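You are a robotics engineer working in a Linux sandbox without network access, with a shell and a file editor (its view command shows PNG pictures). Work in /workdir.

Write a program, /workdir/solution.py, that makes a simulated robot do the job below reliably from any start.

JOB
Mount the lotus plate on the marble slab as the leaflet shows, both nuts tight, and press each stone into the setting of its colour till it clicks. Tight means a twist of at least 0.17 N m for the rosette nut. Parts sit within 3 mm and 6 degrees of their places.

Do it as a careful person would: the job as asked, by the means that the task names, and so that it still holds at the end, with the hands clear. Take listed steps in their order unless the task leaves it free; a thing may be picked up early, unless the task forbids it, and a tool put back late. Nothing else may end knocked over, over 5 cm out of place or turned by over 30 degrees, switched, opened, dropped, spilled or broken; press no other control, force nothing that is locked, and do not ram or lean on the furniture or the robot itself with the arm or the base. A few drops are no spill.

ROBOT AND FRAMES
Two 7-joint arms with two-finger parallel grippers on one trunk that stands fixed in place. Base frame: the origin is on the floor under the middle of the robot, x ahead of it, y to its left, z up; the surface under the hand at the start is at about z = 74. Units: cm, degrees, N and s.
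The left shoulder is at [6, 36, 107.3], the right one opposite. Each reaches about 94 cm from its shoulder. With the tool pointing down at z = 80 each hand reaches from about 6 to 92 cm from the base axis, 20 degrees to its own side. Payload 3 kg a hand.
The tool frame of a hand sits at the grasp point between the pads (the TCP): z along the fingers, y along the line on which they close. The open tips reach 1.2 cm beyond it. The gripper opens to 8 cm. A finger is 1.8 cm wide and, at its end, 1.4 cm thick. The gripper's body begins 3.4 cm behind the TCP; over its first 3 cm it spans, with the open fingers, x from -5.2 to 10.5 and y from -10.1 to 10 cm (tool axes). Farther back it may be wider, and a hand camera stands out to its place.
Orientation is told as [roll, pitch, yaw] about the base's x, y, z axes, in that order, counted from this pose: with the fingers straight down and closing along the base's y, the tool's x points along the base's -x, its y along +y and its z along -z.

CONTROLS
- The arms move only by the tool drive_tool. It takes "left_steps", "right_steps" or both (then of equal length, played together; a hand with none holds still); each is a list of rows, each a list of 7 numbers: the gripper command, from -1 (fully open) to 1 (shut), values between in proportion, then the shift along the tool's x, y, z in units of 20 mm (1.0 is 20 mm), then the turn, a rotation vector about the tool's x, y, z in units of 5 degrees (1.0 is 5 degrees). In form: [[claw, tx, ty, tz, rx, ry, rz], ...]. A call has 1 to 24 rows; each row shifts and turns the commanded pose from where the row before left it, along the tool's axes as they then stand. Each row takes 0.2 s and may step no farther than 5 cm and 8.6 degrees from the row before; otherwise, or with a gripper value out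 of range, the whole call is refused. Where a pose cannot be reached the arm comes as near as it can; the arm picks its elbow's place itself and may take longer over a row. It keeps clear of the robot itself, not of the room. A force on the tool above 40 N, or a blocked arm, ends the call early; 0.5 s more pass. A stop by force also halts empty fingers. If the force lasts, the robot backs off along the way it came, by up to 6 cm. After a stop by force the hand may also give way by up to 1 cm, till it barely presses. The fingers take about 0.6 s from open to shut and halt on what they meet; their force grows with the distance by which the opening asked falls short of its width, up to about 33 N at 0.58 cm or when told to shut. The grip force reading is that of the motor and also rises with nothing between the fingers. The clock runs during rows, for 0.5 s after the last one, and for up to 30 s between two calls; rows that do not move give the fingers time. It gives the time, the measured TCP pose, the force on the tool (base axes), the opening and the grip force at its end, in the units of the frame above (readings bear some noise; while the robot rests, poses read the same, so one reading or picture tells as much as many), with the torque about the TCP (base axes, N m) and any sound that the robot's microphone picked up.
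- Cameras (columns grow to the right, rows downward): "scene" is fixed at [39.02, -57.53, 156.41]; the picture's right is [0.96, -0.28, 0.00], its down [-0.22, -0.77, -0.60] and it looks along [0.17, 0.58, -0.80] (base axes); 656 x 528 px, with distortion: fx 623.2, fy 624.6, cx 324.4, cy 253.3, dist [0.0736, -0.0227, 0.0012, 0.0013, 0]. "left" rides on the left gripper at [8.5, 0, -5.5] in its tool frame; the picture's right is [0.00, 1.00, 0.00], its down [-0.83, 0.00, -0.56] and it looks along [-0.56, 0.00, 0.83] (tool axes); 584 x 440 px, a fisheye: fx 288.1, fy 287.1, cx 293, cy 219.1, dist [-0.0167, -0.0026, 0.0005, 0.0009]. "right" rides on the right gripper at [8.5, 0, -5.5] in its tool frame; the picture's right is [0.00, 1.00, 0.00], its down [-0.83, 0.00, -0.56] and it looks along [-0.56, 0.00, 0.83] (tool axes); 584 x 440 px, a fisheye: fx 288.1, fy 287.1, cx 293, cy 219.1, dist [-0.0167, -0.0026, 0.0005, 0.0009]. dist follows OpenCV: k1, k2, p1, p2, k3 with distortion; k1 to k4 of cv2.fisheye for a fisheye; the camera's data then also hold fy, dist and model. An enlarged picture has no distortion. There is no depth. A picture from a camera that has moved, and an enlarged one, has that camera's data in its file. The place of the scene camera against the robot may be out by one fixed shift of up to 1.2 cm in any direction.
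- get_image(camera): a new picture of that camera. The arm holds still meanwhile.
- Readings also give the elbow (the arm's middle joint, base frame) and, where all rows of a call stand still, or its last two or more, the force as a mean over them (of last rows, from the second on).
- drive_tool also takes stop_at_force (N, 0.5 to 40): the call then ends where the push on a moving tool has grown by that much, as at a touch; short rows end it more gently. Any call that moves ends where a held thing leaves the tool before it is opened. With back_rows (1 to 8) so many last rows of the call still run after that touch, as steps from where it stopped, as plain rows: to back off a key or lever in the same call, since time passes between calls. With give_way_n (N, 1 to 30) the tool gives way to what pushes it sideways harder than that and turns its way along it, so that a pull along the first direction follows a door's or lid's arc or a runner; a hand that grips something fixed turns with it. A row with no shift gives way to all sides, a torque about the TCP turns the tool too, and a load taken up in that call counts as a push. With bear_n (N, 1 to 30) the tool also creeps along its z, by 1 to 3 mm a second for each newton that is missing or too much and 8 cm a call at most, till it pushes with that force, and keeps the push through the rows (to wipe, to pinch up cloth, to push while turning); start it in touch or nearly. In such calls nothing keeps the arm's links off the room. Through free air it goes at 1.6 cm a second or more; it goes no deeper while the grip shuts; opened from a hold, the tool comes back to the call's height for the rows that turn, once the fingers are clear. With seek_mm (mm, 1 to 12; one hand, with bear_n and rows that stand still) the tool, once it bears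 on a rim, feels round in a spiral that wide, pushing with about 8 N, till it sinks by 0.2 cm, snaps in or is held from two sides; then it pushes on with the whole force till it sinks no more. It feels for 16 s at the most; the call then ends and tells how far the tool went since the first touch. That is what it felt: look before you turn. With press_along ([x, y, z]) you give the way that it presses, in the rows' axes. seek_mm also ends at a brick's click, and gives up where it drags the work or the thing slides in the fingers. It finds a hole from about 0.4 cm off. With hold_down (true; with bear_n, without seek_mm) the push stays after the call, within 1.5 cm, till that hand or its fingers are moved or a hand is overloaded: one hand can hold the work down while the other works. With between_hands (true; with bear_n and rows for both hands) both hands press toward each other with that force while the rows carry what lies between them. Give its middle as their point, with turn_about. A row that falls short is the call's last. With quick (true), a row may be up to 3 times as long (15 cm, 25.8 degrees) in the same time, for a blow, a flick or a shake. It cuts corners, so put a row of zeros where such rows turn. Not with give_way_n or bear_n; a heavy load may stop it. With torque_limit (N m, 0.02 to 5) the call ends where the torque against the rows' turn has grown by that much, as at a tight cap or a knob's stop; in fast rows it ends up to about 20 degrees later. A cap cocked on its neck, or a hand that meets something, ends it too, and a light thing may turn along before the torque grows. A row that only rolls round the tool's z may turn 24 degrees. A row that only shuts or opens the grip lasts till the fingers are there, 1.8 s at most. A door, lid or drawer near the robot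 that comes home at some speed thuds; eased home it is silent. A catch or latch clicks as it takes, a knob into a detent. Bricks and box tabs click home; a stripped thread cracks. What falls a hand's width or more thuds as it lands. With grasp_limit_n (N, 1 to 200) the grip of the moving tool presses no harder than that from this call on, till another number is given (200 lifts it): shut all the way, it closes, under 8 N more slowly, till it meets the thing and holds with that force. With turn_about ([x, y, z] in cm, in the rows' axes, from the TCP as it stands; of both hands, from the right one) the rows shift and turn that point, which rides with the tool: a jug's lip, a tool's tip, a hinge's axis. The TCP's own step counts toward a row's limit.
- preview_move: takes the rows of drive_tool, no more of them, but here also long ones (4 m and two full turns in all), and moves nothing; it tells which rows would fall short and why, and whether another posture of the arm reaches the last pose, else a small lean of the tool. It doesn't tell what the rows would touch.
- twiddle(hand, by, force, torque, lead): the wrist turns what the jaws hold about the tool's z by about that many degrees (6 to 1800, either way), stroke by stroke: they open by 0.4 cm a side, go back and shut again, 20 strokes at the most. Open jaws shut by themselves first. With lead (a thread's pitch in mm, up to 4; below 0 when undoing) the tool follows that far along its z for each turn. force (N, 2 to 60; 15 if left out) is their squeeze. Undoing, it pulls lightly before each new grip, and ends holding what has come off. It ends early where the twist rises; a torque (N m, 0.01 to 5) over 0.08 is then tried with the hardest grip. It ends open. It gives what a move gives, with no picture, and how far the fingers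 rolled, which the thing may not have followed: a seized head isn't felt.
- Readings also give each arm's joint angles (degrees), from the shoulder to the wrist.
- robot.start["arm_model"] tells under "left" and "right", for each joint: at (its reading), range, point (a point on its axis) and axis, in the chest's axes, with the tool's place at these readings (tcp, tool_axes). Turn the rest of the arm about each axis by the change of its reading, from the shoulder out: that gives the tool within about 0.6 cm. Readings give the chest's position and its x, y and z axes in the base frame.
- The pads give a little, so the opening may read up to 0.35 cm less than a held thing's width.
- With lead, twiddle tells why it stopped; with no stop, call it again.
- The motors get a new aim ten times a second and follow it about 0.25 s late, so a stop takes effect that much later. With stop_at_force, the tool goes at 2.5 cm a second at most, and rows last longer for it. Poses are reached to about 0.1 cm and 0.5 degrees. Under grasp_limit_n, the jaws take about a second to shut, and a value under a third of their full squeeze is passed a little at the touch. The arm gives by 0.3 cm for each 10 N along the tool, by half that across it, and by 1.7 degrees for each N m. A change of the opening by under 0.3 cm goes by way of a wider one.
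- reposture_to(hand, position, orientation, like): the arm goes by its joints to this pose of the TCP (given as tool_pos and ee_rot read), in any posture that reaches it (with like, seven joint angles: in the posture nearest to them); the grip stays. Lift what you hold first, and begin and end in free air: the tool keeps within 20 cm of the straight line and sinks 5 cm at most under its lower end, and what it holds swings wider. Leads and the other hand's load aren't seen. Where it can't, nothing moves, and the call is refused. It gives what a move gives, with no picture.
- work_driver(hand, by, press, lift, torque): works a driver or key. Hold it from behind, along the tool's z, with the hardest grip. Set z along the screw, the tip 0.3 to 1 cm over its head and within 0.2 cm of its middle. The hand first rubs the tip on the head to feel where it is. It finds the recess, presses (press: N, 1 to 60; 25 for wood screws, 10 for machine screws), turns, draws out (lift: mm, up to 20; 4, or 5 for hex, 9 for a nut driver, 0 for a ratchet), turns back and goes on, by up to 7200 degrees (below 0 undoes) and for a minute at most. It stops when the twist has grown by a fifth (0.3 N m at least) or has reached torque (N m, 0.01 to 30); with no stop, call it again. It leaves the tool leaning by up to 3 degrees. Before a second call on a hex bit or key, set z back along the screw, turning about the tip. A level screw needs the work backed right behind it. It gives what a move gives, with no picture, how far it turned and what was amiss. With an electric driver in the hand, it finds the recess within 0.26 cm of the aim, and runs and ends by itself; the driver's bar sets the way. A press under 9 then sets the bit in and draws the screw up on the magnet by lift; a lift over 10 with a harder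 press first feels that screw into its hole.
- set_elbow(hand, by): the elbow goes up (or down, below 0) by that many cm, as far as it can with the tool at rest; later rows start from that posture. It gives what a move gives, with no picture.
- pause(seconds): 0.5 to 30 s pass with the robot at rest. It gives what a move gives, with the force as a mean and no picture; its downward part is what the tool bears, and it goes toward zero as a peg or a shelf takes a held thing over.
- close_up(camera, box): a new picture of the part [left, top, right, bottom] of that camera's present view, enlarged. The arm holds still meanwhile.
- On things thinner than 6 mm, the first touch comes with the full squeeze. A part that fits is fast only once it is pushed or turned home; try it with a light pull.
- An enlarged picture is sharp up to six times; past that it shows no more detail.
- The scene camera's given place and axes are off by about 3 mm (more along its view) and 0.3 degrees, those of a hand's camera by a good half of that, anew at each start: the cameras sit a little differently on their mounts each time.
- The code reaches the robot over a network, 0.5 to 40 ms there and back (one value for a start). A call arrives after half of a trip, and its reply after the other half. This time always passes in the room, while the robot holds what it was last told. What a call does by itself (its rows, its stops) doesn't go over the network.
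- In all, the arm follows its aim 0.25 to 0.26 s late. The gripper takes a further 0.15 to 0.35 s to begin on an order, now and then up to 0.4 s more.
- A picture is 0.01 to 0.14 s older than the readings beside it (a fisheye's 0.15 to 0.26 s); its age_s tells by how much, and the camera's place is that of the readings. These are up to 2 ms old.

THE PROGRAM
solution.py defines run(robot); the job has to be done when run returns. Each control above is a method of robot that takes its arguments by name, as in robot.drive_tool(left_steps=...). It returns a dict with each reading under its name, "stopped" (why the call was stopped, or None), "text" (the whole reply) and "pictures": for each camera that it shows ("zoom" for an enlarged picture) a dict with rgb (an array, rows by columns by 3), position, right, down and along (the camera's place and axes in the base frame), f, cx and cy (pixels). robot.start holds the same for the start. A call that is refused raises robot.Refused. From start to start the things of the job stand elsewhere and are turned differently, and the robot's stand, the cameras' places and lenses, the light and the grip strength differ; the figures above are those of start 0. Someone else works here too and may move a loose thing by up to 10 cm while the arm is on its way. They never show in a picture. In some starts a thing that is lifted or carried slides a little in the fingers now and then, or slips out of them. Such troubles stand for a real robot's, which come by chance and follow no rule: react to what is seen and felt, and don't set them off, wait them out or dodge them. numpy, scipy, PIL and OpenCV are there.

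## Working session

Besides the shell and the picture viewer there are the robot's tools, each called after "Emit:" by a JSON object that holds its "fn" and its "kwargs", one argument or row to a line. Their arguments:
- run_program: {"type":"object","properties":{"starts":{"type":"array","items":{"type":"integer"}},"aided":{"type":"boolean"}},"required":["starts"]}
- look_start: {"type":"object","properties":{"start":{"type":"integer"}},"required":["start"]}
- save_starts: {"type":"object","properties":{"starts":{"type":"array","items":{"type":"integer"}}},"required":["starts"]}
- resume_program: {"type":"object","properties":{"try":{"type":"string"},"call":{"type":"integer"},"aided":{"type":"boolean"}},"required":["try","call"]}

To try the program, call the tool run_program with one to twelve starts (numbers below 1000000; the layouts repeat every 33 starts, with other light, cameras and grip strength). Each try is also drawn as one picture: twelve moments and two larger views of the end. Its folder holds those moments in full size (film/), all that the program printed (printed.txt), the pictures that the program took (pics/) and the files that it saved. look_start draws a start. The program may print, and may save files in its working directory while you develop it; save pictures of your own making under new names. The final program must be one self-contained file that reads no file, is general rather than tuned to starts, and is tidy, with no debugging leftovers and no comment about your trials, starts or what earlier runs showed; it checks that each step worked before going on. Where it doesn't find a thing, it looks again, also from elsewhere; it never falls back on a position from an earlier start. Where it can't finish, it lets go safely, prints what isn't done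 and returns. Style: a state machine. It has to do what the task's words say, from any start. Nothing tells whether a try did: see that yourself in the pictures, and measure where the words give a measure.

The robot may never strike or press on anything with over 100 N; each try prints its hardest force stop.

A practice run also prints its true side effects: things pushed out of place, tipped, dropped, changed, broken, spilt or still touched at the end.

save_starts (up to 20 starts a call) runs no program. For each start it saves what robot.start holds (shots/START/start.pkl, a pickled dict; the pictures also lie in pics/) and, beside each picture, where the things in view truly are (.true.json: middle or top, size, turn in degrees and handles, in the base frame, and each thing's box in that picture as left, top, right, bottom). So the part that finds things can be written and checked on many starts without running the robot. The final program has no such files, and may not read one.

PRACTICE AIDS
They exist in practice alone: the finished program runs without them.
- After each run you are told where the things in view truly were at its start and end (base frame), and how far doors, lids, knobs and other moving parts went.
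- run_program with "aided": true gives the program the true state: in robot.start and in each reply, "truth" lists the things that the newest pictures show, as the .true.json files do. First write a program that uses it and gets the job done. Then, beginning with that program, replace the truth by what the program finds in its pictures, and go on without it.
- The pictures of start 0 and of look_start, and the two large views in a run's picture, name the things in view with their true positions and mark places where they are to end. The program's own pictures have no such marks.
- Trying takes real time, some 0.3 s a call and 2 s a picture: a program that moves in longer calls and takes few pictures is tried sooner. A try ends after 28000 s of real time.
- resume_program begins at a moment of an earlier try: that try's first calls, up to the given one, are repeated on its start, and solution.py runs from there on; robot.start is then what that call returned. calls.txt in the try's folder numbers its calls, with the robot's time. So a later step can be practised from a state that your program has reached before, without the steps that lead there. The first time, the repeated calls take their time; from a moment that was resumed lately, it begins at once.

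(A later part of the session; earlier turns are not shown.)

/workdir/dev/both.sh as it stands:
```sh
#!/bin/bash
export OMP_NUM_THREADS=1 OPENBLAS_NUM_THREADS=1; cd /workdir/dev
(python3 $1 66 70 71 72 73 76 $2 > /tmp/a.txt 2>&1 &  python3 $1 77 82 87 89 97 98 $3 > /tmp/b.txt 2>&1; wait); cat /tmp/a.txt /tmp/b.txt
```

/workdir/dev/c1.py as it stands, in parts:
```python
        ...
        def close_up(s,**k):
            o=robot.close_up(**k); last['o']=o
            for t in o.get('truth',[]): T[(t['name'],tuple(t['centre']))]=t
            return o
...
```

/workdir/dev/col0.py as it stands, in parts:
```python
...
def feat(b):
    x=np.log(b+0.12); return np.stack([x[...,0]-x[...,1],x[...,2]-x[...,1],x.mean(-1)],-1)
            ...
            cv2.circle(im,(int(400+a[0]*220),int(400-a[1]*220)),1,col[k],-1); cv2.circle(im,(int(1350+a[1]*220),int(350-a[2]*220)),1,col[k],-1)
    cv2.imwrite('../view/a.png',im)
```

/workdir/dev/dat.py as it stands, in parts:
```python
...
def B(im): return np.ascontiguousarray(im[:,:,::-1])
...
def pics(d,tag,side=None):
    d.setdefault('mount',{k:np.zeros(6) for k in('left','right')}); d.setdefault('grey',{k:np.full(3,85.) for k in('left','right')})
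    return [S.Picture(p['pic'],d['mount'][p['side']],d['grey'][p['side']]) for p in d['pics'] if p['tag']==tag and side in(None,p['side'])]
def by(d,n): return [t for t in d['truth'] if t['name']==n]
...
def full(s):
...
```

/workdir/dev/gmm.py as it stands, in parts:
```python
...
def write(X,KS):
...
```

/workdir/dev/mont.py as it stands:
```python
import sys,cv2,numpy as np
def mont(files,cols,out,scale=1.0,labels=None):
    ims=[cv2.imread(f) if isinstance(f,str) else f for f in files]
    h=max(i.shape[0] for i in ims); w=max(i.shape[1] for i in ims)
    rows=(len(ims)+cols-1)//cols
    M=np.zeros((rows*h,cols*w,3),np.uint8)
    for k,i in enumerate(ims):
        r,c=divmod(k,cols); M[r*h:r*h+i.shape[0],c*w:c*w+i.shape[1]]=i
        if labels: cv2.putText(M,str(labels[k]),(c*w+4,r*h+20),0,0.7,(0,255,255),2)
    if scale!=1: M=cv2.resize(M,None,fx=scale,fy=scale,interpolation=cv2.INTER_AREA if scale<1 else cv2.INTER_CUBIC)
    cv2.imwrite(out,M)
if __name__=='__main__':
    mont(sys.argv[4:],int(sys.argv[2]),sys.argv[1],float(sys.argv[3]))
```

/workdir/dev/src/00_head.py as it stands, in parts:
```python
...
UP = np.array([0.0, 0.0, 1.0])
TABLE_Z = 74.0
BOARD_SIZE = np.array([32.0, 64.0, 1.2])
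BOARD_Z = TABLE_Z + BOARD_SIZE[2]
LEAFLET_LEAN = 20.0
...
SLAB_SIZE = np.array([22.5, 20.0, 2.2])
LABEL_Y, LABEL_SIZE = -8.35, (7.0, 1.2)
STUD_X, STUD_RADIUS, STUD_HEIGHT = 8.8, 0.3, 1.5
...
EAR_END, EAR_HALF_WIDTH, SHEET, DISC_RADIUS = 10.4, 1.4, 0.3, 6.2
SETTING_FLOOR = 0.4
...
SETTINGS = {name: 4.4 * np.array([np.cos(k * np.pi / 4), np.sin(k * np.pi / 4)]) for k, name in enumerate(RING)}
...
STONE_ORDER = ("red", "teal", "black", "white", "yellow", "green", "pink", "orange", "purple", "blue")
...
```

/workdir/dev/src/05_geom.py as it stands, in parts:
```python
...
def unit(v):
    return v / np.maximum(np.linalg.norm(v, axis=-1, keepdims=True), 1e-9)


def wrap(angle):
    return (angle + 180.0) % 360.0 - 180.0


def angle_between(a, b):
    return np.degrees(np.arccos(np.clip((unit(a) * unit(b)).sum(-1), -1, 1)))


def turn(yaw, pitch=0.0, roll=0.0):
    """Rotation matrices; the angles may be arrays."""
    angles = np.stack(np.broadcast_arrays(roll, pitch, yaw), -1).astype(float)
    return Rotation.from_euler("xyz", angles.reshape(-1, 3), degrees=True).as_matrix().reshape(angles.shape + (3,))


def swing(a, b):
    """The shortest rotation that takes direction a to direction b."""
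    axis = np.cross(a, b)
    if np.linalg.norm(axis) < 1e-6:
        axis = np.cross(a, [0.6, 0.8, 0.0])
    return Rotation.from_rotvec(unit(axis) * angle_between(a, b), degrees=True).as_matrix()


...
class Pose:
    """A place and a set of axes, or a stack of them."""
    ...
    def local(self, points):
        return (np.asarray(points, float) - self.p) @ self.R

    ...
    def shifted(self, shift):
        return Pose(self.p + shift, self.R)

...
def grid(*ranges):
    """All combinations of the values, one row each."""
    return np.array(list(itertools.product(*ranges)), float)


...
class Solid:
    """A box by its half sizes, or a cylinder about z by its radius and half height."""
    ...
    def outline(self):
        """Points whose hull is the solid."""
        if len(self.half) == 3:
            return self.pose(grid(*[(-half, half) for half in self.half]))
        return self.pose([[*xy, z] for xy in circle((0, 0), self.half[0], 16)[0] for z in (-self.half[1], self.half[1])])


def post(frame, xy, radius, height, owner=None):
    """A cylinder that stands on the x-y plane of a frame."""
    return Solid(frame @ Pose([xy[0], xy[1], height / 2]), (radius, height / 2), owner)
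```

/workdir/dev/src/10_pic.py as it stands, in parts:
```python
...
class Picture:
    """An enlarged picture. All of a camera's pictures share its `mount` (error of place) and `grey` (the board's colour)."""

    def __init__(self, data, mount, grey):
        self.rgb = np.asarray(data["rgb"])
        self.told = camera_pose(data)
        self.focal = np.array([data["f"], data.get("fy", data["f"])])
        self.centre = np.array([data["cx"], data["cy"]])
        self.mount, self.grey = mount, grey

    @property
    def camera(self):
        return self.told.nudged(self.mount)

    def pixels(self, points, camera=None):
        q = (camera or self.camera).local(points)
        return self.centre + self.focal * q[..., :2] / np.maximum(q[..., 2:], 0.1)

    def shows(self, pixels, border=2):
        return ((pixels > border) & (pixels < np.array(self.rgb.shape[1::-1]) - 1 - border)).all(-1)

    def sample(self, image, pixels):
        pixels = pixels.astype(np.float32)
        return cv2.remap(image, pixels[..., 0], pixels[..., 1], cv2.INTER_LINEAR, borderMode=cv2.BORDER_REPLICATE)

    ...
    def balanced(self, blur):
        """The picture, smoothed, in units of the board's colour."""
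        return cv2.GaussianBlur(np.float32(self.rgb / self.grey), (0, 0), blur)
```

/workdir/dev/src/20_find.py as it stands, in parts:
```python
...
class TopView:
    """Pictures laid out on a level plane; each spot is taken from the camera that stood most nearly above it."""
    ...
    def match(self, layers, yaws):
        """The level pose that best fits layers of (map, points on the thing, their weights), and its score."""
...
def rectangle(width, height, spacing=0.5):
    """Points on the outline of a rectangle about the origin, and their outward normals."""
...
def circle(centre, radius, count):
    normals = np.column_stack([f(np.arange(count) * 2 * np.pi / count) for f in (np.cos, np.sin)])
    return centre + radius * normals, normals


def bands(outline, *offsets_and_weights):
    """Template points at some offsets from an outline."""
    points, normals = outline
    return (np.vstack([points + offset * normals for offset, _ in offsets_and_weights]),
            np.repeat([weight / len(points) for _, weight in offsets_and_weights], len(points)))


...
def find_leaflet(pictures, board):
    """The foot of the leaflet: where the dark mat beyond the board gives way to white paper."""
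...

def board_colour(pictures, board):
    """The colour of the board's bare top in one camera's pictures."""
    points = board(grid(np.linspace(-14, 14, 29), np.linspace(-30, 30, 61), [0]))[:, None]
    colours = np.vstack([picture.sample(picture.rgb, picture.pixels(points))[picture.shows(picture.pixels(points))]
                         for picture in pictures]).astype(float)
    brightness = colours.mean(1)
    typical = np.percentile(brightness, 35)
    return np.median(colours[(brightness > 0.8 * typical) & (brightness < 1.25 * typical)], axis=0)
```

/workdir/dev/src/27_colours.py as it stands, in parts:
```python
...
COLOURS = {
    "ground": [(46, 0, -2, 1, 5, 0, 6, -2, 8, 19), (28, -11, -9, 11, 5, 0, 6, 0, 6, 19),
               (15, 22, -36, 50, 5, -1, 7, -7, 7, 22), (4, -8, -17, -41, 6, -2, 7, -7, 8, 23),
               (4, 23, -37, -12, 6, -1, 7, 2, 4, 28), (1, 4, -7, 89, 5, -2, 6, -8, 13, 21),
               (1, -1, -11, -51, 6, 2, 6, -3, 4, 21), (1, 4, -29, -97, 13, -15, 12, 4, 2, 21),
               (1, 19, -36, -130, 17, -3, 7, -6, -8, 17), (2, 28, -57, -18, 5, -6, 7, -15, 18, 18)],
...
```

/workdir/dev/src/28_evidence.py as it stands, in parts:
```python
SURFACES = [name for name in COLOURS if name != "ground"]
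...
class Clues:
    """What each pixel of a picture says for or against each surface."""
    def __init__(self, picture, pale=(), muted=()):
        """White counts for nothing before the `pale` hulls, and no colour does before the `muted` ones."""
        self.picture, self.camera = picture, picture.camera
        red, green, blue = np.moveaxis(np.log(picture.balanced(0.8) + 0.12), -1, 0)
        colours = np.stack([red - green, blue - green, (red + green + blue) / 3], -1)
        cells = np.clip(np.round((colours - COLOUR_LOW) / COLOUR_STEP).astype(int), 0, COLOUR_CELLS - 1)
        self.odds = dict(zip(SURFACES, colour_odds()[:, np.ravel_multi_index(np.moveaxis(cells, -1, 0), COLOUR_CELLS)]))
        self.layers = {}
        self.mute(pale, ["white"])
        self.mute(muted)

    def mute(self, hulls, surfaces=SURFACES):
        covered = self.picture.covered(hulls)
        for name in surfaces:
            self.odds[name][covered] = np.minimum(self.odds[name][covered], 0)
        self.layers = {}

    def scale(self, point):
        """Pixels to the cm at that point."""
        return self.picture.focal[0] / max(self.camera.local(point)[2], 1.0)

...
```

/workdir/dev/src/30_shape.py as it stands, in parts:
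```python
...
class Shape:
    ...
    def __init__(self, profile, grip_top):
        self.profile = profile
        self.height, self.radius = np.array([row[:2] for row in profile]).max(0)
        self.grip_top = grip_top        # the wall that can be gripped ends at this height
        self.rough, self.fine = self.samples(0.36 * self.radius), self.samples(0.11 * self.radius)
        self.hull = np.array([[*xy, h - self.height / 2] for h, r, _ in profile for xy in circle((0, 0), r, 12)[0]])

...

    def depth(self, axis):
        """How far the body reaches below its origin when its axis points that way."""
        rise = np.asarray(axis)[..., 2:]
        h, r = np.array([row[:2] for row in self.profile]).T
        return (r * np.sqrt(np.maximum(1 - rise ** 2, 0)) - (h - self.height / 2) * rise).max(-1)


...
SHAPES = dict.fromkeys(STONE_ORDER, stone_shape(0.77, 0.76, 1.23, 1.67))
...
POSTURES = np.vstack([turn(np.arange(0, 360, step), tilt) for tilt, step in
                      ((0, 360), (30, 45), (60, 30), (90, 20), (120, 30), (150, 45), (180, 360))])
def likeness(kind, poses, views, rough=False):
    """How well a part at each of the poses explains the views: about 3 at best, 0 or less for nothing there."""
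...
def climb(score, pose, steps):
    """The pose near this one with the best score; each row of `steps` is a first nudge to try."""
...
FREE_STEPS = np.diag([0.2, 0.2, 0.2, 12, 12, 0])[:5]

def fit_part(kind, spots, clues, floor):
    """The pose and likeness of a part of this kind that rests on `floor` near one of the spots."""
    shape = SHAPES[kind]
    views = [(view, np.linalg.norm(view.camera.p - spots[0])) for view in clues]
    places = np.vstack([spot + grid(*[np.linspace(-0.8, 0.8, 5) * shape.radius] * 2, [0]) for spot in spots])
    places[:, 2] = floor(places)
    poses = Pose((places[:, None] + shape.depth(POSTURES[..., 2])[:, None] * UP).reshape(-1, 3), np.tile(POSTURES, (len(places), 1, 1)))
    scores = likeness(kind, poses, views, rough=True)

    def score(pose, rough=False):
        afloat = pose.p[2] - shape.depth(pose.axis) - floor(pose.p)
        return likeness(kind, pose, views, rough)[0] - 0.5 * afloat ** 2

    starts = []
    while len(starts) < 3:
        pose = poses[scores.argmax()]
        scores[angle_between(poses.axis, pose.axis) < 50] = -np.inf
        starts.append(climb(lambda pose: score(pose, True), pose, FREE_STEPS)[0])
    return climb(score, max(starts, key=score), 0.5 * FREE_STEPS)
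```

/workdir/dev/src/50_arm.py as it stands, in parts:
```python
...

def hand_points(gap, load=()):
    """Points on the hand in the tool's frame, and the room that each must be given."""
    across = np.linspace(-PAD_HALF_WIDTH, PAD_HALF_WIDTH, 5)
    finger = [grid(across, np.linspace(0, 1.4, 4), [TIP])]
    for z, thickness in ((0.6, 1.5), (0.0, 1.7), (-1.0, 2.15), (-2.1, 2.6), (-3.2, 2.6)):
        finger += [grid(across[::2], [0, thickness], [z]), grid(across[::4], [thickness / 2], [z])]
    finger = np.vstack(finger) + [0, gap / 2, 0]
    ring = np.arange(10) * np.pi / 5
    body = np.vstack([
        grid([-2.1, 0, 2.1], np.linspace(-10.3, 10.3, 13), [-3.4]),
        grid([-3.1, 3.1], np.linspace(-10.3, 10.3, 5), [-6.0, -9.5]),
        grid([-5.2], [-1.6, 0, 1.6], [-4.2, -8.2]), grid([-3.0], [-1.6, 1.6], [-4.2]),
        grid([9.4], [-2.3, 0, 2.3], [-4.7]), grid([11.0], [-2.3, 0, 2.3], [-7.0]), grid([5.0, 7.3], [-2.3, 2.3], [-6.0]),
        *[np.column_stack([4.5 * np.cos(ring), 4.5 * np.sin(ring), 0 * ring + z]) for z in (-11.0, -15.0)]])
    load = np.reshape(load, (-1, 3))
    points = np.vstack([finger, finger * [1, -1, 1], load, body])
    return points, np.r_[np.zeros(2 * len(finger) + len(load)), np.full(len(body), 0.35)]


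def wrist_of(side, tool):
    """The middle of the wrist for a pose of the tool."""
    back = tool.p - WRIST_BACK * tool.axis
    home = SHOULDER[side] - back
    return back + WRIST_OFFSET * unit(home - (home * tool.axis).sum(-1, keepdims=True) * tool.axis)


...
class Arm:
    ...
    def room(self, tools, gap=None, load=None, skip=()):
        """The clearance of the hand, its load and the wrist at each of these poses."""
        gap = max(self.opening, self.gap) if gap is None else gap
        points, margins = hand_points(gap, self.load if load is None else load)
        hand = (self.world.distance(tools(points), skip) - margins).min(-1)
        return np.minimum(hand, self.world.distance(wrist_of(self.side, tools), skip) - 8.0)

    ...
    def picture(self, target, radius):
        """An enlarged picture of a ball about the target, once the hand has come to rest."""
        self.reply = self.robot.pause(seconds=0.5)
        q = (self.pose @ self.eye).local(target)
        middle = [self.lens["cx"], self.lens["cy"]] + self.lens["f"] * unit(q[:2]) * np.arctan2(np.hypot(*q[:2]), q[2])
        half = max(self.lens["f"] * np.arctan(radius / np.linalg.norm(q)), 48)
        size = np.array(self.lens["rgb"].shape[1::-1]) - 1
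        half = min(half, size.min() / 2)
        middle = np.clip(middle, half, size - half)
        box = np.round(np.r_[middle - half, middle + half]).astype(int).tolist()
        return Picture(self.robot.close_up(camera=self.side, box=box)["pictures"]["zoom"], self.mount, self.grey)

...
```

```bash
cd /workdir/dev; grep -h -o "stopped in row 7.*" ../runs/008_start12/printed.txt | head -1 | cut -c1-600; python3 - <<'E'
p='src/30_shape.py'; s=open(p).read()
s=s.replace('''    def depth(self, axis):''','''    def solids(self, pose, owner):
        """The wall and the crown."""
        foot = pose @ Pose([0, 0, -self.height / 2])
        return [post(foot, (0, 0), self.radius + 0.03, self.grip_top + 0.15, owner), post(foot, (0, 0), 0.75 * self.radius, self.height, owner)]

    def depth(self, axis):''')
s=s[:s.index('def fit_part')]+'''def fit_part(kind, spot, views, floor, rough):
    """The pose and likeness of a part of this kind that rests on `floor` near the spot."""
    shape = SHAPES[kind]
    places = spot + grid(*[np.linspace(-0.8, 0.8, 5) * shape.radius] * 2, [0])
    places[:, 2] = floor(places)
    poses = Pose((places[:, None] + shape.depth(POSTURES[..., 2])[:, None] * UP).reshape(-1, 3), np.tile(POSTURES, (len(places), 1, 1)))
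    scores = likeness(kind, poses, views, rough=True)
    if scores.max() < 0:
        return poses[0], 0.0

    def score(pose, rough=rough):
        afloat = pose.p[2] - shape.depth(pose.axis) - floor(pose.p)
        return likeness(kind, pose, views, rough)[0] - np.log1p(afloat ** 2)

    starts = []
    while len(starts) < (1 if rough else 3):
        pose = poses[scores.argmax()]
        scores[angle_between(poses.axis, pose.axis) < 50] = -np.inf
        starts.append(climb(lambda pose: score(pose, True), pose, FREE_STEPS)[0])
    pose = max(starts, key=score)
    return (pose, score(pose)) if rough else climb(score, pose, 0.5 * FREE_STEPS)


def steadied(kind, pose, views, floor):
    """A part found close to a posture in which it rests on level ground is measured anew in just that posture."""
    shape = SHAPES[kind]
    for axis in (UP, -UP, unit(pose.axis * [1, 1, 0])):
        level = floor(pose.p + grid([-0.5, 0, 0.5], [-0.5, 0, 0.5], [0])).max() + shape.depth(axis)
        if angle_between(pose.axis, axis) < (13 if axis[2] else 7) and abs(pose.p[2] - level) < 0.25:
            pose = Pose([*pose.p[:2], level], swing(pose.axis, axis) @ pose.R)
            steps = np.c_[0.1 * pose.R[:2], np.zeros((2, 3))]
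            steps = steps if axis[2] else np.vstack([steps, np.r_[0, 0, 0, 4 * pose.R[2]]])
            return climb(lambda pose: likeness(kind, pose, views)[0], pose, steps)[0]
    return pose


@dataclass(eq=False)
class Part:
    """A loose nut or stone."""
    kind: str
    pose: Pose
    clarity: float          # how well it fits the pictures, about 2.5 for a plain case
    sure: bool              # whether its colour could be told from the others
    examined: bool          # whether it was seen from close by

    @property
    def shape(self):
        return SHAPES[self.kind]


def identify(spot, clues, floor, rough):
    """The part that lies near the spot, if any does."""
    views = [(view, np.linalg.norm(view.camera.p - spot)) for view in clues if view.picture.shows(view.picture.pixels(spot), 6)]
    if not views:
        return None
    cloud = (spot + grid(*[np.linspace(-1, 1, 9)] * 3) * [1.1, 1.1, 0.6])[:, None]
    amount = {name: np.mean([np.maximum(view.picture.sample(view.odds[name], view.picture.pixels(cloud)), 0) for view, _ in views])
              for name in SURFACES}
    kinds = sorted(STONE_ORDER, key=amount.get)[-2:] + ["nut"] * bool(amount["brass"] > 0.8)
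    kind, (pose, score) = max(((kind, fit_part(kind, spot, views, floor, rough)) for kind in kinds), key=lambda fit: fit[1][1])
    clarity = score / (np.pi * SHAPES[kind].radius ** 2)
    if clarity < 0.6:
        return None
    pose = pose if rough else steadied(kind, pose, views, floor)
    rivals = sorted((likeness(name, pose, views)[0], name) for name in SHAPES if SHAPES[name] is SHAPES[kind])
    return Part(rivals[-1][1], pose, clarity, len(rivals) == 1 or rivals[-1][0] - rivals[-2][0] > 0.35, not rough)


def find_parts(pictures, world, near=None):
    """The loose parts in the pictures: roughly all of them, or exactly those `near` a place."""
    clues = [Clues(picture, *world.decoys()) for picture in pictures]
    parts, tried = [], []
    for view in clues + clues:
        size = view.scale(view.picture.spot(BOARD_Z))
        strength = cv2.GaussianBlur(np.maximum(np.max(list(view.odds.values()), axis=0), 0), (0, 0), 0.4 * size)
        peaks = np.argwhere((strength > 0.7) & (strength == cv2.dilate(strength, np.ones((int(size),) * 2, np.uint8))))
        for peak in sorted(peaks, key=lambda peak: -strength[tuple(peak)]):
            spot = world.resting_place(view.picture, peak[::-1])
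            if spot is None or (near is not None and np.linalg.norm((spot - near)[:2]) > 4.5) \\
                    or any(np.linalg.norm(spot - place) < 0.6 for place in tried) \\
                    or any(np.linalg.norm(spot - part.pose.p) < part.shape.radius + 0.3 for part in parts):
                continue
            tried.append(spot)
            part = identify(spot, clues, world.floor, near is None)
            if part is not None and all(np.linalg.norm(part.pose.p - other.pose.p) > 1.2 for other in parts):
                parts.append(part)
                for other in clues:
                    other.mute([part.pose(1.08 * part.shape.hull)])
    return parts
'''
open(p,'w').write(s)

p='src/28_evidence.py'; s=open(p).read()
s=s.replace("self.mute(muted)","self.mute([*muted, *picture.fingers])")
open(p,'w').write(s)
p='src/10_pic.py'; s=open(p).read()
s=s.replace("def __init__(self, data, mount, grey):","def __init__(self, data, mount, grey, fingers=()):").replace("self.mount, self.grey = mount, grey\n","self.mount, self.grey, self.fingers = mount, grey, fingers\n")
open(p,'w').write(s)
p='src/20_find.py'; s=open(p).read()
s=s.replace('''def board_colour''','''def find_plate(pictures, level, leaflet):
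    """The plate, by its pale outline and the ring of colours on it."""
    view = TopView(pictures, level + SETTING_FLOOR)
    red, green, blue = np.moveaxis(np.log(view.rgb + 0.12), -1, 0)
    hue = np.stack([red - green, blue - green]) * (leaflet.local(np.dstack([view.x, view.y, view.x]))[..., 0] < 0)
    hue /= np.linalg.norm(hue, axis=0) + 0.2
    names = [name for name in SETTINGS if name not in ("black", "white")]
    spots = np.vstack([circle(SETTINGS[name], 0.4, 6)[0] for name in names])
    hues = np.repeat([unit(np.array(COLOURS[name][0][1:3], float)) for name in names], 6, axis=0) / len(spots)
    pale = np.clip(green / 0.4, 0, 1)
    layers = [(hue[0], spots, hues[:, 0]), (hue[1], spots, hues[:, 1]),
              (pale, *bands(circle((0, 0), DISC_RADIUS, 40), (-0.6, 0.15), (0.7, -0.15))),
              (pale, *bands(rectangle(2 * EAR_END, 2 * EAR_HALF_WIDTH), (-0.5, 0.2), (0.5, -0.2)))]
    pose, score = view.match(layers, range(0, 360, 5))
    return pose.shifted(-SETTING_FLOOR * UP) if score > 0.33 else None


def board_colour''')
open(p,'w').write(s)
E
cat > src/40_world.py <<'E'


# ---------------------------------------------------------------------------------------------- the work place

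STUDS = (-STUD_X, STUD_X)
LEAFLET_HALF_WIDTH = 22.5


def mouth(name):
    """The inner radius of a setting, and the height of its rim."""
    return (1.345, 1.6) if name == "red" else (0.85, 0.8)


def plate_solids(plate):
    sheets = [post(plate, (0, 0), DISC_RADIUS + 0.1, SETTING_FLOOR, "plate"), post(plate, (0, 7.8), 2.0, SHEET, "plate"),
              Solid(plate @ Pose([0, 0, SHEET / 2]), (EAR_END, EAR_HALF_WIDTH, SHEET / 2), "plate")]
    return sheets + [post(plate, xy, mouth(name)[0] + 0.33, mouth(name)[1], name) for name, xy in SETTINGS.items()]


@dataclass
class World:
    """What is known of the things on the table."""
    board: Pose = None
    leaflet: Pose = None
    slab: Pose = None
    plate: Pose = None
    parts: list = field(default_factory=list)
    nuts: list = field(default_factory=list)        # the studs that bear a nut
    filled: list = field(default_factory=list)      # the settings that hold their stone

    def seat(self, name):
        """The pose of a stone that is pressed home."""
        return self.plate @ Pose([*SETTINGS[name], SETTING_FLOOR + SHAPES[name].height / 2])

    def nut_seat(self, stud, height=SHEET):
        return self.slab @ Pose([stud, 0, height + SHAPES["nut"].height / 2])

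    def furniture(self):
        solids = [Solid(Pose([70, 0, TABLE_Z - 10]), (100, 200, 10), "table")]
        if self.leaflet is None:
            return solids + [Solid(Pose([70, 0, TABLE_Z]), (40, 80, 15), "unseen"),
                             Solid(Pose([84, 0, TABLE_Z], turn(0, LEAFLET_LEAN)) @ Pose([8, 0, 10]), (8, 60, 19.5), "leaflet")]
        return solids + [
            Solid(self.leaflet @ Pose(R=turn(0, LEAFLET_LEAN)) @ Pose([8, 0, 10]), (8, LEAFLET_HALF_WIDTH, 19.5), "leaflet"),
            Solid(self.board @ Pose([0, 0, -BOARD_SIZE[2] / 2]), tuple(BOARD_SIZE / 2), "board"),
            *[Solid(self.board @ Pose([x, y, -BOARD_SIZE[2]]), (length, 20, height), "laundry")
              for x, y, length, height in ((6.5, 52.6, 23.5, 6.5), (6.5, 55.0, 23.5, 15.0), (3.0, -53.6, 20.5, 4.5))]]

    def solids(self):
        solids = self.furniture()
        if self.slab is not None:
            solids.append(Solid(self.slab @ Pose([0, 0, -SLAB_SIZE[2] / 2]), tuple(SLAB_SIZE / 2), "slab"))
            solids += [post(self.slab, (stud, 0), STUD_RADIUS + 0.1, STUD_HEIGHT, stud) for stud in STUDS]
        if self.plate is not None:
            solids += plate_solids(self.plate)
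        bodies = [("nut", self.nut_seat(stud), stud) for stud in self.nuts] + [(name, self.seat(name), name) for name in self.filled]
        for kind, pose, owner in bodies + [(part.kind, part.pose, part) for part in self.parts]:
            solids += SHAPES[kind].solids(pose, owner)
        return solids

    def distance(self, points, skip=(), far=1.6):
        """The distance of each point from the nearest thing, up to `far`; things owned by `skip` don't count."""
        flat = points.reshape(-1, 3)
        nearest = np.full(len(flat), far)
        low, high = flat.min(0, initial=np.inf) - far, flat.max(0, initial=-np.inf) + far
        for solid in self.solids():
            corners = solid.outline()
            least, most = corners.min(0), corners.max(0)
            if solid.owner not in skip and (most > low).all() and (least < high).all():
                close = np.flatnonzero(flat[:, 2] < most[2] + far)
                close = close[(np.abs(flat[close, :2] - (least + most)[:2] / 2) < (most - least)[:2] / 2 + far).all(1)]
                nearest[close] = np.minimum(nearest[close], solid.distance(flat[close]))
        return nearest.reshape(points.shape[:-1])

    def floor(self, points):
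        """The height of the table, board or slab under each point."""
        height = np.where((np.abs(self.board.local(points))[..., :2] < BOARD_SIZE[:2] / 2).all(-1), BOARD_Z, TABLE_Z)
        over = self.slab.local(points)
        return np.where((np.abs(over)[..., :2] < SLAB_SIZE[:2] / 2).all(-1), points[..., 2] - over[..., 2], height)

    def resting_place(self, picture, pixel):
        """Where a small thing seen at the pixel would lie, or None if none can lie there."""
        for level in (self.slab.p[2], BOARD_Z, TABLE_Z):
            spot = picture.spot(level + 0.9, pixel)
            if self.floor(spot) > level - 1.1:
                clear = all(solid.distance(spot) > 0.2 for solid in self.furniture() if solid.owner in ("leaflet", "laundry"))
                return spot if clear and np.linalg.norm(spot - picture.camera.p) < 60 else None

    def decoys(self):
        """The hulls of fixed things that are pale like the white stone, and of those with the colours of the parts."""
        sheet = self.leaflet @ Pose(R=turn(0, LEAFLET_LEAN))
        pale = [sheet(grid([0], [y, y + 7.5], [-0.4, 9])) for y in np.arange(-LEAFLET_HALF_WIDTH, 20, 7.5)]
        pale.append(Solid(self.slab @ Pose([0, 0, -SLAB_SIZE[2] / 2]), tuple(SLAB_SIZE / 2 + 0.2)).outline())
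        coloured = [Solid(self.slab @ Pose([0, LABEL_Y, 0]), (LABEL_SIZE[0] / 2 + 0.25, LABEL_SIZE[1] / 2 + 0.25, 0)).outline()]
        coloured += [self.nut_seat(stud)(1.15 * SHAPES["nut"].hull) for stud in self.nuts]
        coloured += [self.seat(name)(1.15 * SHAPES[name].hull) for name in self.filled]
        if self.plate is not None:
            disc, tip, ears, *settings = [solid.outline() for solid in plate_solids(self.plate)]
            pale += [hull + 0.25 * unit(hull - hull.mean(0)) for hull in (disc, ears)]
            coloured += [tip, *settings]
        return pale, coloured
E
python3 - <<'E'
p='src/50_arm.py'; s=open(p).read()
s=s.replace('''def hand_points(gap, load=()):
    """Points on the hand in the tool's frame, and the room that each must be given."""
    across''','''def finger_points(gap):
    across''')
s=s.replace('''    finger = np.vstack(finger) + [0, gap / 2, 0]
''','''    finger = np.vstack(finger) + [0, gap / 2, 0]
    return finger, finger * [1, -1, 1]


def hand_points(gap, load=()):
    """Points on the hand in the tool's frame, and the room that each must be given."""
''')
s=s.replace('''    load = np.reshape(load, (-1, 3))
    points = np.vstack([finger, finger * [1, -1, 1], load, body])
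    return points, np.r_[np.zeros(2 * len(finger) + len(load)), np.full(len(body), 0.35)]''','''    points = np.vstack([*finger_points(gap), np.reshape(load, (-1, 3)), body])
    return points, np.r_[np.zeros(len(points) - len(body)), np.full(len(body), 0.35)]''')
s=s.replace("self.world.distance(wrist_of(self.side, tools), skip) - 8.0)","self.world.distance(wrist_of(self.side, tools), skip, 10.0) - 8.0)")
s=s.replace("self.world.distance(tools(points), skip) - margins","self.world.distance(tools(points), skip, 2.0) - margins")
s=s.replace('''        return Picture(self.robot.close_up(camera=self.side, box=box)["pictures"]["zoom"], self.mount, self.grey)''','''        fingers = [self.pose(finger + 0.08 * np.sign(finger - finger.mean(0)) * [1, 0, 1]) for finger in finger_points(self.gap)]
        return Picture(self.robot.close_up(camera=self.side, box=box)["pictures"]["zoom"], self.mount, self.grey, fingers)''')
open(p,'w').write(s)
p='dat.py'; s=open(p).read()
s=s.replace("d['grey'][p['side']]) for p","d['grey'][p['side']],[Pose(*p['tool'])(f+0.08*np.sign(f-f.mean(0))*[1,0,1]) for f in S.finger_points(8)]) for p")
open(p,'w').write(s)
E
cat > t8.py <<'E'
from dat import *
import time
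for s in map(int,sys.argv[1:]):
    d=full(s); P=pics(d,'survey'); t0=time.time()
    l=S.find_leaflet(P,d['board']); pl=S.find_plate(P,75.2,l); t1=time.time()
    W=S.World(d['board'],l,d['slab'],pl)
    parts=S.find_parts(P,W); T=[(k,np.array(t['centre']),t['tilt']) for k,t,_ in d['parts']]; o=[]
    for p in parts:
        k,c,ti=min(T,key=lambda x:np.linalg.norm(x[1]-p.pose.p)); e=np.linalg.norm(c-p.pose.p)
        if e>1: o.append(f'FALSE {p.kind} {p.pose.p} {p.clarity:.1f}')
        elif k!=p.kind or e>0.5 or p.clarity<1.2: o.append(f'{k}/{ti}->{p.kind} e{e:.1f} c{p.clarity:.1f} {p.sure}')
    o+=[f'MISSED {k} {c} {ti}' for k,c,ti in T if min(np.linalg.norm(c-p.pose.p) for p in parts)>1]
    print(s,'leaf',(l.p-d['leaflet'].p)[:2],'plate',pl and ((pl.p-d['plate'].p)[:2],round(S.wrap(pl.yaw-d['plate'].yaw))),round(t1-t0),round(time.time()-t1),'; '.join(o),flush=True)
E
../mk.sh; ./both.sh t8.py
```

```text
stopped in row 7 (left hand): the force on the tool changed by as much as was asked; the commanded pose now lies on the row's line, as far along as the tool got F [0.0, 0.7, 0.2] gap 2.49 t 45.8
66 leaf [ 0.01 -0.36] plate (array([0.06, 0.21]), 0) 11 63 FALSE black [80.85  2.29 76.08] 1.4; FALSE black [79.57 -2.16 76.16] 1.3; FALSE black [80.25  0.3  76.09] 1.4; FALSE black [78.6  -4.97 76.2 ] 1.9; FALSE black [80.07 29.62 76.32] 1.5; FALSE black [81.19 25.69 76.23] 1.1; FALSE black [81.24 21.18 76.09] 0.8; FALSE black [80.66 22.94 76.17] 0.9; orange/180->black e0.4 c2.9 True; FALSE black [77.26 -9.91 76.13] 1.5; FALSE black [ 76.6  -11.97  76.1 ] 1.5; FALSE black [81.31  4.13 75.99] 1.1; red/0->red e0.1 c1.1 True; nut/0->nut e0.8 c3.5 True; FALSE black [77.98 -7.13 76.14] 1.9; FALSE black [81.28 29.59 76.28] 1.1; FALSE black [81.19 27.39 76.24] 0.9; FALSE black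 [78.76 29.73 76.23] 0.8; FALSE black [81.19 24.2  76.19] 0.7; MISSED black [ 77.1 -21.5  76. ] 0
70 leaf [ 0.02 -0.32] plate (array([ 0.06, -0.09]), 0) 9 87 nut/35->nut e0.5 c2.9 True; FALSE black [81.82  1.   76.2 ] 1.9; FALSE black [81.74 -1.05 76.23] 1.8; FALSE black [81.74  3.18 76.1 ] 1.6; FALSE black [81.66  5.1  75.95] 1.4; FALSE black [81.68 -4.14 76.19] 2.1; FALSE black [81.43 24.9  76.25] 1.7; FALSE black [83.14 24.91 76.23] 1.7; FALSE black [85.41 24.94 76.26] 1.6; FALSE black [82.3  18.08 76.09] 1.1; FALSE black [81.29 19.72 76.12] 0.8; FALSE black [84.77 18.07 76.13] 0.8; FALSE black [81.68 -6.07 76.14] 2.0; FALSE black [81.63 -8.73 76.19] 1.5; FALSE black [ 81.63 -12.06  76.12] 1.4; FALSE black [ 81.66 -14.31  76.08] 1.4; FALSE black [ 81.64 -10.35  76.02] 1.0; FALSE black [81.74 -2.71 76.06] 0.8; purple/0->purple e0.3 c0.6 True; FALSE black [79.89 24.96 76.23] 1.2; FALSE black [84.23 23.83 76.2 ] 1.1; FALSE black [82.23 23.57 76.2 ] 1.2; FALSE black [86.09 23.55 76.14] 0.8; FALSE black [ 80.38 -32.46  76.07] 0.9; MISSED black [49.5 -9.5 74.8] 0
71 leaf [ 0.1  -0.18] plate (array([0.14, 0.16]), 0) 10 100 nut/0->nut e0.8 c3.5 True; FALSE black [81.71  5.3  76.11] 1.4; FALSE black [81.72  7.39 76.  ] 1.4; FALSE black [81.68 -1.2  76.2 ] 1.5; FALSE black [81.73 -3.21 76.22] 1.5; FALSE black [81.75  1.28 76.17] 1.4; FALSE black [81.71  9.39 75.99] 1.2; FALSE black [82.36 23.15 76.11] 1.4; FALSE black [81.36 24.62 76.16] 1.0; FALSE black [82.3  19.14 76.08] 0.7; FALSE black [77.68 27.66 75.93] 0.7; FALSE black [81.46 29.77 76.23] 0.6; FALSE black [81.72 -7.4  76.11] 1.9; FALSE black [81.66 -5.11 76.13] 1.8; FALSE black [81.72  3.32 76.03] 1.3; nut/151->nut e0.5 c3.4 True; FALSE black [81.77 -9.77 76.1 ] 1.4; black/0->black e0.9 c1.2 True; FALSE black [84.07 23.02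 76.15] 0.9
72 leaf [ 0.05 -0.1 ] plate (array([ 0.  , -0.03]), 0) 10 78 nut/0->nut e0.6 c3.5 True; nut/0->nut e0.8 c3.4 True; FALSE black [80.27  2.93 76.07] 1.4; FALSE black [79.95  0.65 76.1 ] 1.4; FALSE black [80.34  4.56 76.06] 0.8; FALSE black [79.72 -1.34 76.19] 1.4; FALSE black [79.45 -3.72 76.13] 1.4; FALSE black [81.17 24.85 76.25] 1.7; FALSE black [85.05 24.88 76.26] 1.5; FALSE black [82.2  18.12 76.07] 1.0; FALSE black [81.06 19.95 76.12] 0.9; FALSE black [77.62 22.7  75.93] 0.8; FALSE black [84.68 18.07 76.13] 0.7; FALSE black [79.47 21.31 76.13] 0.7; pink/128->black e0.7 c2.6 True; FALSE black [79.07 -7.   76.19] 2.0; FALSE black [78.79 -9.4  76.17] 1.7; FALSE black [ 78.43 -11.88  76.11] 1.6; FALSE black [ 78.17 -13.84  75.98] 1.4; FALSE black [82.78 24.86 76.25] 1.6; FALSE black [79.54 24.96 76.25] 1.4; FALSE black [79.3  -5.5  76.12] 1.8; FALSE black [ 79.84 -33.44  76.15] 1.3
73 leaf [ 0.1  -0.29] plate (array([ 0.14, -0.  ]), 0) 10 67 nut/0->nut e0.9 c3.5 True; FALSE black [81.21 20.16 76.14] 1.5; FALSE white [104.35  -6.26  75.08] 2.5; black/0->black e0.2 c0.6 True; FALSE white [104.34 -17.3   75.23] 2.4; FALSE white [103.35 -19.06  75.17] 2.4; FALSE black [ 75.54 -38.88  76.25] 0.9; FALSE black [79.76 20.14 76.12] 0.9
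76 leaf [0.02 0.03] plate (array([-0.02,  0.  ]), 0) 10 57 FALSE black [76.71  8.4  76.09] 1.7; FALSE black [76.68 -2.18 76.23] 1.6; FALSE black [76.65  4.07 76.16] 1.6; FALSE black [76.7  -4.51 76.25] 1.5; FALSE black [76.69 -6.59 76.21] 1.9; FALSE black [76.7   2.04 76.16] 1.5; FALSE black [79.99 29.69 76.28] 1.2; FALSE black [81.18 25.85 76.21] 1.0; FALSE black [81.26 21.37 76.07] 0.9; FALSE black [80.73 23.05 76.16] 0.8; FALSE white [103.5  -23.05  74.95] 2.5; FALSE black [76.65 -0.11 76.1 ] 1.5; FALSE black [76.71 -9.2  76.22] 1.4; FALSE black [76.71  6.32 76.08] 1.6; FALSE black [76.65 10.29 76.03] 1.3; FALSE white [103.28 -17.14  75.22] 2.7; FALSE white [103.81 -13.98  75.18] 2.6; FALSE black [ 78.2  -28.28  75.74] 0.8; FALSE black [ 76.62 -10.61  75.78] 0.8; FALSE black [81.27 29.72 76.25] 1.0; FALSE black [81.14 27.77 76.22] 0.8; FALSE black [78.5  29.77 76.25] 0.7; FALSE black [81.23 24.34 76.15] 0.6; FALSE white [103.86 -15.68  75.13] 2.5; FALSE white [104.35 -12.52  75.23] 2.0; MISSED black [48.4 -3.7 74.8] 0
77 leaf [0.18 0.26] plate (array([0.12, 0.04]), 0) 11 74 nut/0->nut e0.8 c3.8 True; FALSE black [81.64  8.7  76.12] 1.5; FALSE black [81.61 -1.35 76.17] 1.6; FALSE black [81.62  0.89 76.15] 1.5; FALSE black [81.61  5.69 76.07] 1.5; FALSE black [81.6   3.33 76.15] 1.5; FALSE black [82.3  23.15 76.22] 1.9; FALSE black [81.28 24.72 76.23] 1.7; FALSE black [78.29 27.35 76.28] 1.5; FALSE black [81.28 29.61 76.32] 1.5; FALSE black [82.27 18.97 76.11] 1.4; FALSE black [79.59 26.27 76.24] 1.4; FALSE black [79.07 29.7  76.3 ] 1.4; FALSE black [83.11 29.74 76.29] 1.4; FALSE black [81.95 27.3  76.26] 1.2; FALSE black [85.95 29.74 76.28] 1.2; FALSE black [84.08 23.03 76.22] 1.6; FALSE black [81.12 17.36 76.06] 0.6; blue/0->blue e0.2 c1.2 True; FALSE black [81.64 -4.37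 76.14] 2.0; FALSE black [81.67 -6.82 76.14] 1.9; FALSE black [81.67  7.22 76.01] 0.7; FALSE black [81.59 10.48 75.92] 0.9; FALSE black [81.73 -9.3  76.18] 1.5; FALSE black [ 85.97 -29.34  76.19] 1.4; FALSE black [85.67 23.04 76.21] 1.3; FALSE black [83.03 24.63 76.22] 1.2; FALSE black [84.11 19.05 76.13] 1.1; FALSE black [80.2  28.34 76.26] 1.2; FALSE black [84.5  29.75 76.28] 1.1; FALSE black [77.75 29.77 76.25] 0.9; FALSE black [81.62 -2.94 76.14] 0.6; FALSE black [81.07 26.03 76.23] 0.9; FALSE black [82.31 28.57 76.23] 0.8; FALSE black [81.59 -5.59 76.08] 1.2; FALSE black [ 81.63 -10.83  75.79] 0.8
82 leaf [-0.02 -0.06] plate (array([0.13, 0.04]), 0) 8 81 FALSE black [61.55  7.71 76.12] 1.7; FALSE black [61.67  0.12 76.15] 1.8; FALSE black [61.66  2.32 76.12] 1.7; FALSE black [61.74 -2.22 76.19] 1.6; FALSE black [61.5  10.3  76.09] 1.6; FALSE black [61.8  -4.28 76.22] 1.6; FALSE black [80.07 29.66 76.32] 1.3; FALSE black [80.57 22.99 76.23] 1.2; FALSE black [81.05 24.86 76.23] 1.2; FALSE black [61.65  4.76 76.12] 1.7; FALSE black [81.25 21.14 76.08] 1.0; FALSE black [61.61  6.3  76.08] 0.8; FALSE white [100.4    3.54  75.2 ] 2.8; FALSE white [100.39   7.26  75.21] 2.9; FALSE white [102.17   6.38  75.2 ] 2.8; blue/0->blue e0.1 c0.9 True; FALSE black [61.85 -6.12 76.17] 1.8; FALSE white [103.06 -19.47  75.15] 2.3; FALSE black [78.51 29.74 76.25] 1.0; FALSE black [81.18 26.38 76.23] 0.9; MISSED black [ 53.6 -14.2  76. ] 0
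87 leaf [ 0.08 -0.07] plate (array([0.12, 0.01]), 0) 10 71 nut/0->nut e0.7 c3.1 True; FALSE black [76.66  3.81 76.14] 1.7; FALSE black [76.62 -4.16 76.27] 1.8; FALSE black [76.63  0.27 76.18] 1.7; FALSE black [76.61  2.07 75.96] 1.4; FALSE black [80.3  25.02 76.14] 1.7; FALSE black [ 76.69 -12.58  76.13] 1.7; FALSE black [76.64 -6.08 76.16] 2.0; FALSE black [76.71 -9.04 76.22] 1.7; FALSE black [76.64 -1.84 76.19] 1.6; FALSE black [76.59  5.58 75.97] 1.2; black/0->black e0.7 c0.8 True; FALSE black [ 76.68 -14.74  76.07] 1.5; FALSE black [ 76.65 -10.81  76.01] 1.3; FALSE black [81.17 23.73 76.19] 1.3; FALSE black [78.88 25.04 76.19] 0.9; FALSE black [76.64 -7.51 76.02] 0.6
89 leaf [-0.03 -0.16] plate (array([0.12, 0.07]), 0) 11 65 FALSE nut [45.18 20.92 75.68] 3.6; black/90->black e0.1 c1.2 True; FALSE black [76.65 -1.54 76.19] 1.6; FALSE black [76.64  0.68 76.18] 1.6; FALSE black [76.62  5.82 76.15] 1.6; FALSE black [76.63  8.96 76.11] 1.5; FALSE black [76.65 -5.06 76.27] 1.6; FALSE black [76.67  2.88 76.15] 1.6; nut/0->nut e0.8 c3.4 True; FALSE white [104.09 -10.52  75.21] 2.7; FALSE white [104.23 -23.14  75.23] 2.7; FALSE black [76.75 -8.26 76.22] 1.9; FALSE black [76.63 -3.36 76.02] 1.4; FALSE black [76.64  7.46 76.  ] 1.0; FALSE black [76.66  4.34 76.07] 0.7; FALSE black [76.53 10.61 76.05] 0.9; FALSE black [81.23 -5.85 76.07] 1.0; FALSE black [ 76.68 -10.2   75.97] 1.6; FALSE black [76.7  -6.71 76.17] 1.6; FALSE black [ 80.4  -29.54  76.08] 1.5; FALSE black [80.92 -7.59 75.59] 0.8; MISSED nut [44.6 21.2 74.9] 0
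97 leaf [0.   0.12] plate (array([0.06, 0.02]), 0) 9 83 nut/0->nut e0.7 c3.0 True; FALSE black [81.6   0.25 76.13] 1.6; FALSE black [81.67 -4.95 76.17] 2.2; FALSE black [81.62  3.05 76.13] 1.6; FALSE black [81.6  -1.89 76.18] 1.6; FALSE black [83.85 24.91 76.25] 1.6; FALSE black [81.28 24.75 76.23] 1.6; FALSE black [82.11 18.08 76.09] 1.1; FALSE black [81.04 19.83 76.12] 1.0; FALSE black [84.33 18.01 76.12] 0.8; FALSE black [77.57 22.58 75.88] 0.8; FALSE black [79.29 21.33 76.07] 0.7; FALSE black [81.7  -8.62 76.22] 1.7; FALSE black [81.65 -6.79 76.17] 2.2; FALSE black [ 81.69 -13.51  76.08] 1.6; FALSE black [ 81.68 -11.14  76.19] 1.6; FALSE black [81.59  4.93 75.98] 1.4; FALSE black [81.64 -3.56 76.06] 0.8; FALSE black [ 81.67 -15.34  75.74] 1.3; FALSE black [85.6  24.88 76.26] 1.5; FALSE black [79.69 24.9  76.21] 1.3; FALSE black [82.6  23.88 76.2 ] 1.2; FALSE black [ 86.14 -27.49  76.14] 1.2; MISSED black [86.9 -1.4 76. ] 0
98 leaf [ 0.07 -0.07] plate (array([0.11, 0.11]), 0) 11 76 nut/0->nut e0.8 c3.2 True; FALSE white [97.24 27.6  75.15] 2.7; FALSE black [76.8   7.15 76.16] 1.7; FALSE black [76.81  0.64 76.2 ] 1.7; FALSE black [76.74  4.53 76.13] 1.6; FALSE black [76.78 -3.54 76.25] 1.8; FALSE black [76.79  2.54 76.06] 1.5; FALSE black [80.28 29.66 76.3 ] 1.4; FALSE black [81.17 25.21 76.2 ] 1.0; FALSE black [81.31 21.26 76.03] 0.8; FALSE black [80.88 22.99 76.18] 0.9; FALSE black [76.76 -5.66 76.17] 2.0; FALSE black [76.8  -9.39 76.21] 1.7; FALSE black [76.82 -1.35 76.23] 1.6; FALSE black [76.75  9.25 76.11] 1.6; FALSE black [76.79 -7.51 76.13] 1.3; FALSE black [ 76.67 -10.75  75.76] 0.7; FALSE black [76.62 10.85 76.12] 0.8; FALSE black [78.86 29.7  76.24] 0.9; FALSE black [81.16 26.82 76.25] 0.8; MISSED black [ 55.4 -14.5  76. ] 0
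```

```bash
cd /workdir/dev; cat > v3.py <<'E'
from dat import *
from col0 import feat
ims=[];L=[]
for s in (66,70,76,82,97,98,87,73):
    d=full(s); c=[np.array(t['centre']) for k,t,_ in d['parts'] if k=='black'][0]; n=0
    for p in pics(d,'survey'):
        px=p.pixels(c)
        if p.shows(px,30) and n<2:
            n+=1; x,y=np.int32(px); C=S.Clues(p); cut=lambda im:cv2.resize(im[y-30:y+30,x-30:x+30],None,fx=3,fy=3,interpolation=cv2.INTER_NEAREST)
            g=lambda m:cv2.cvtColor(np.uint8(np.clip(m,0,255)),cv2.COLOR_GRAY2BGR)
            ims+=[cut(B(p.rgb)),cut(g(-feat(p.balanced(0.8))[...,1]*300)),cut(g(128+42*C.odds['brass'])),cut(g(128+42*C.odds['black']))]; L+=[s,'','','']
mont(ims,8,'../view/a.png',1,L)
E
python3 v3.py
```

```text
(no output)
```

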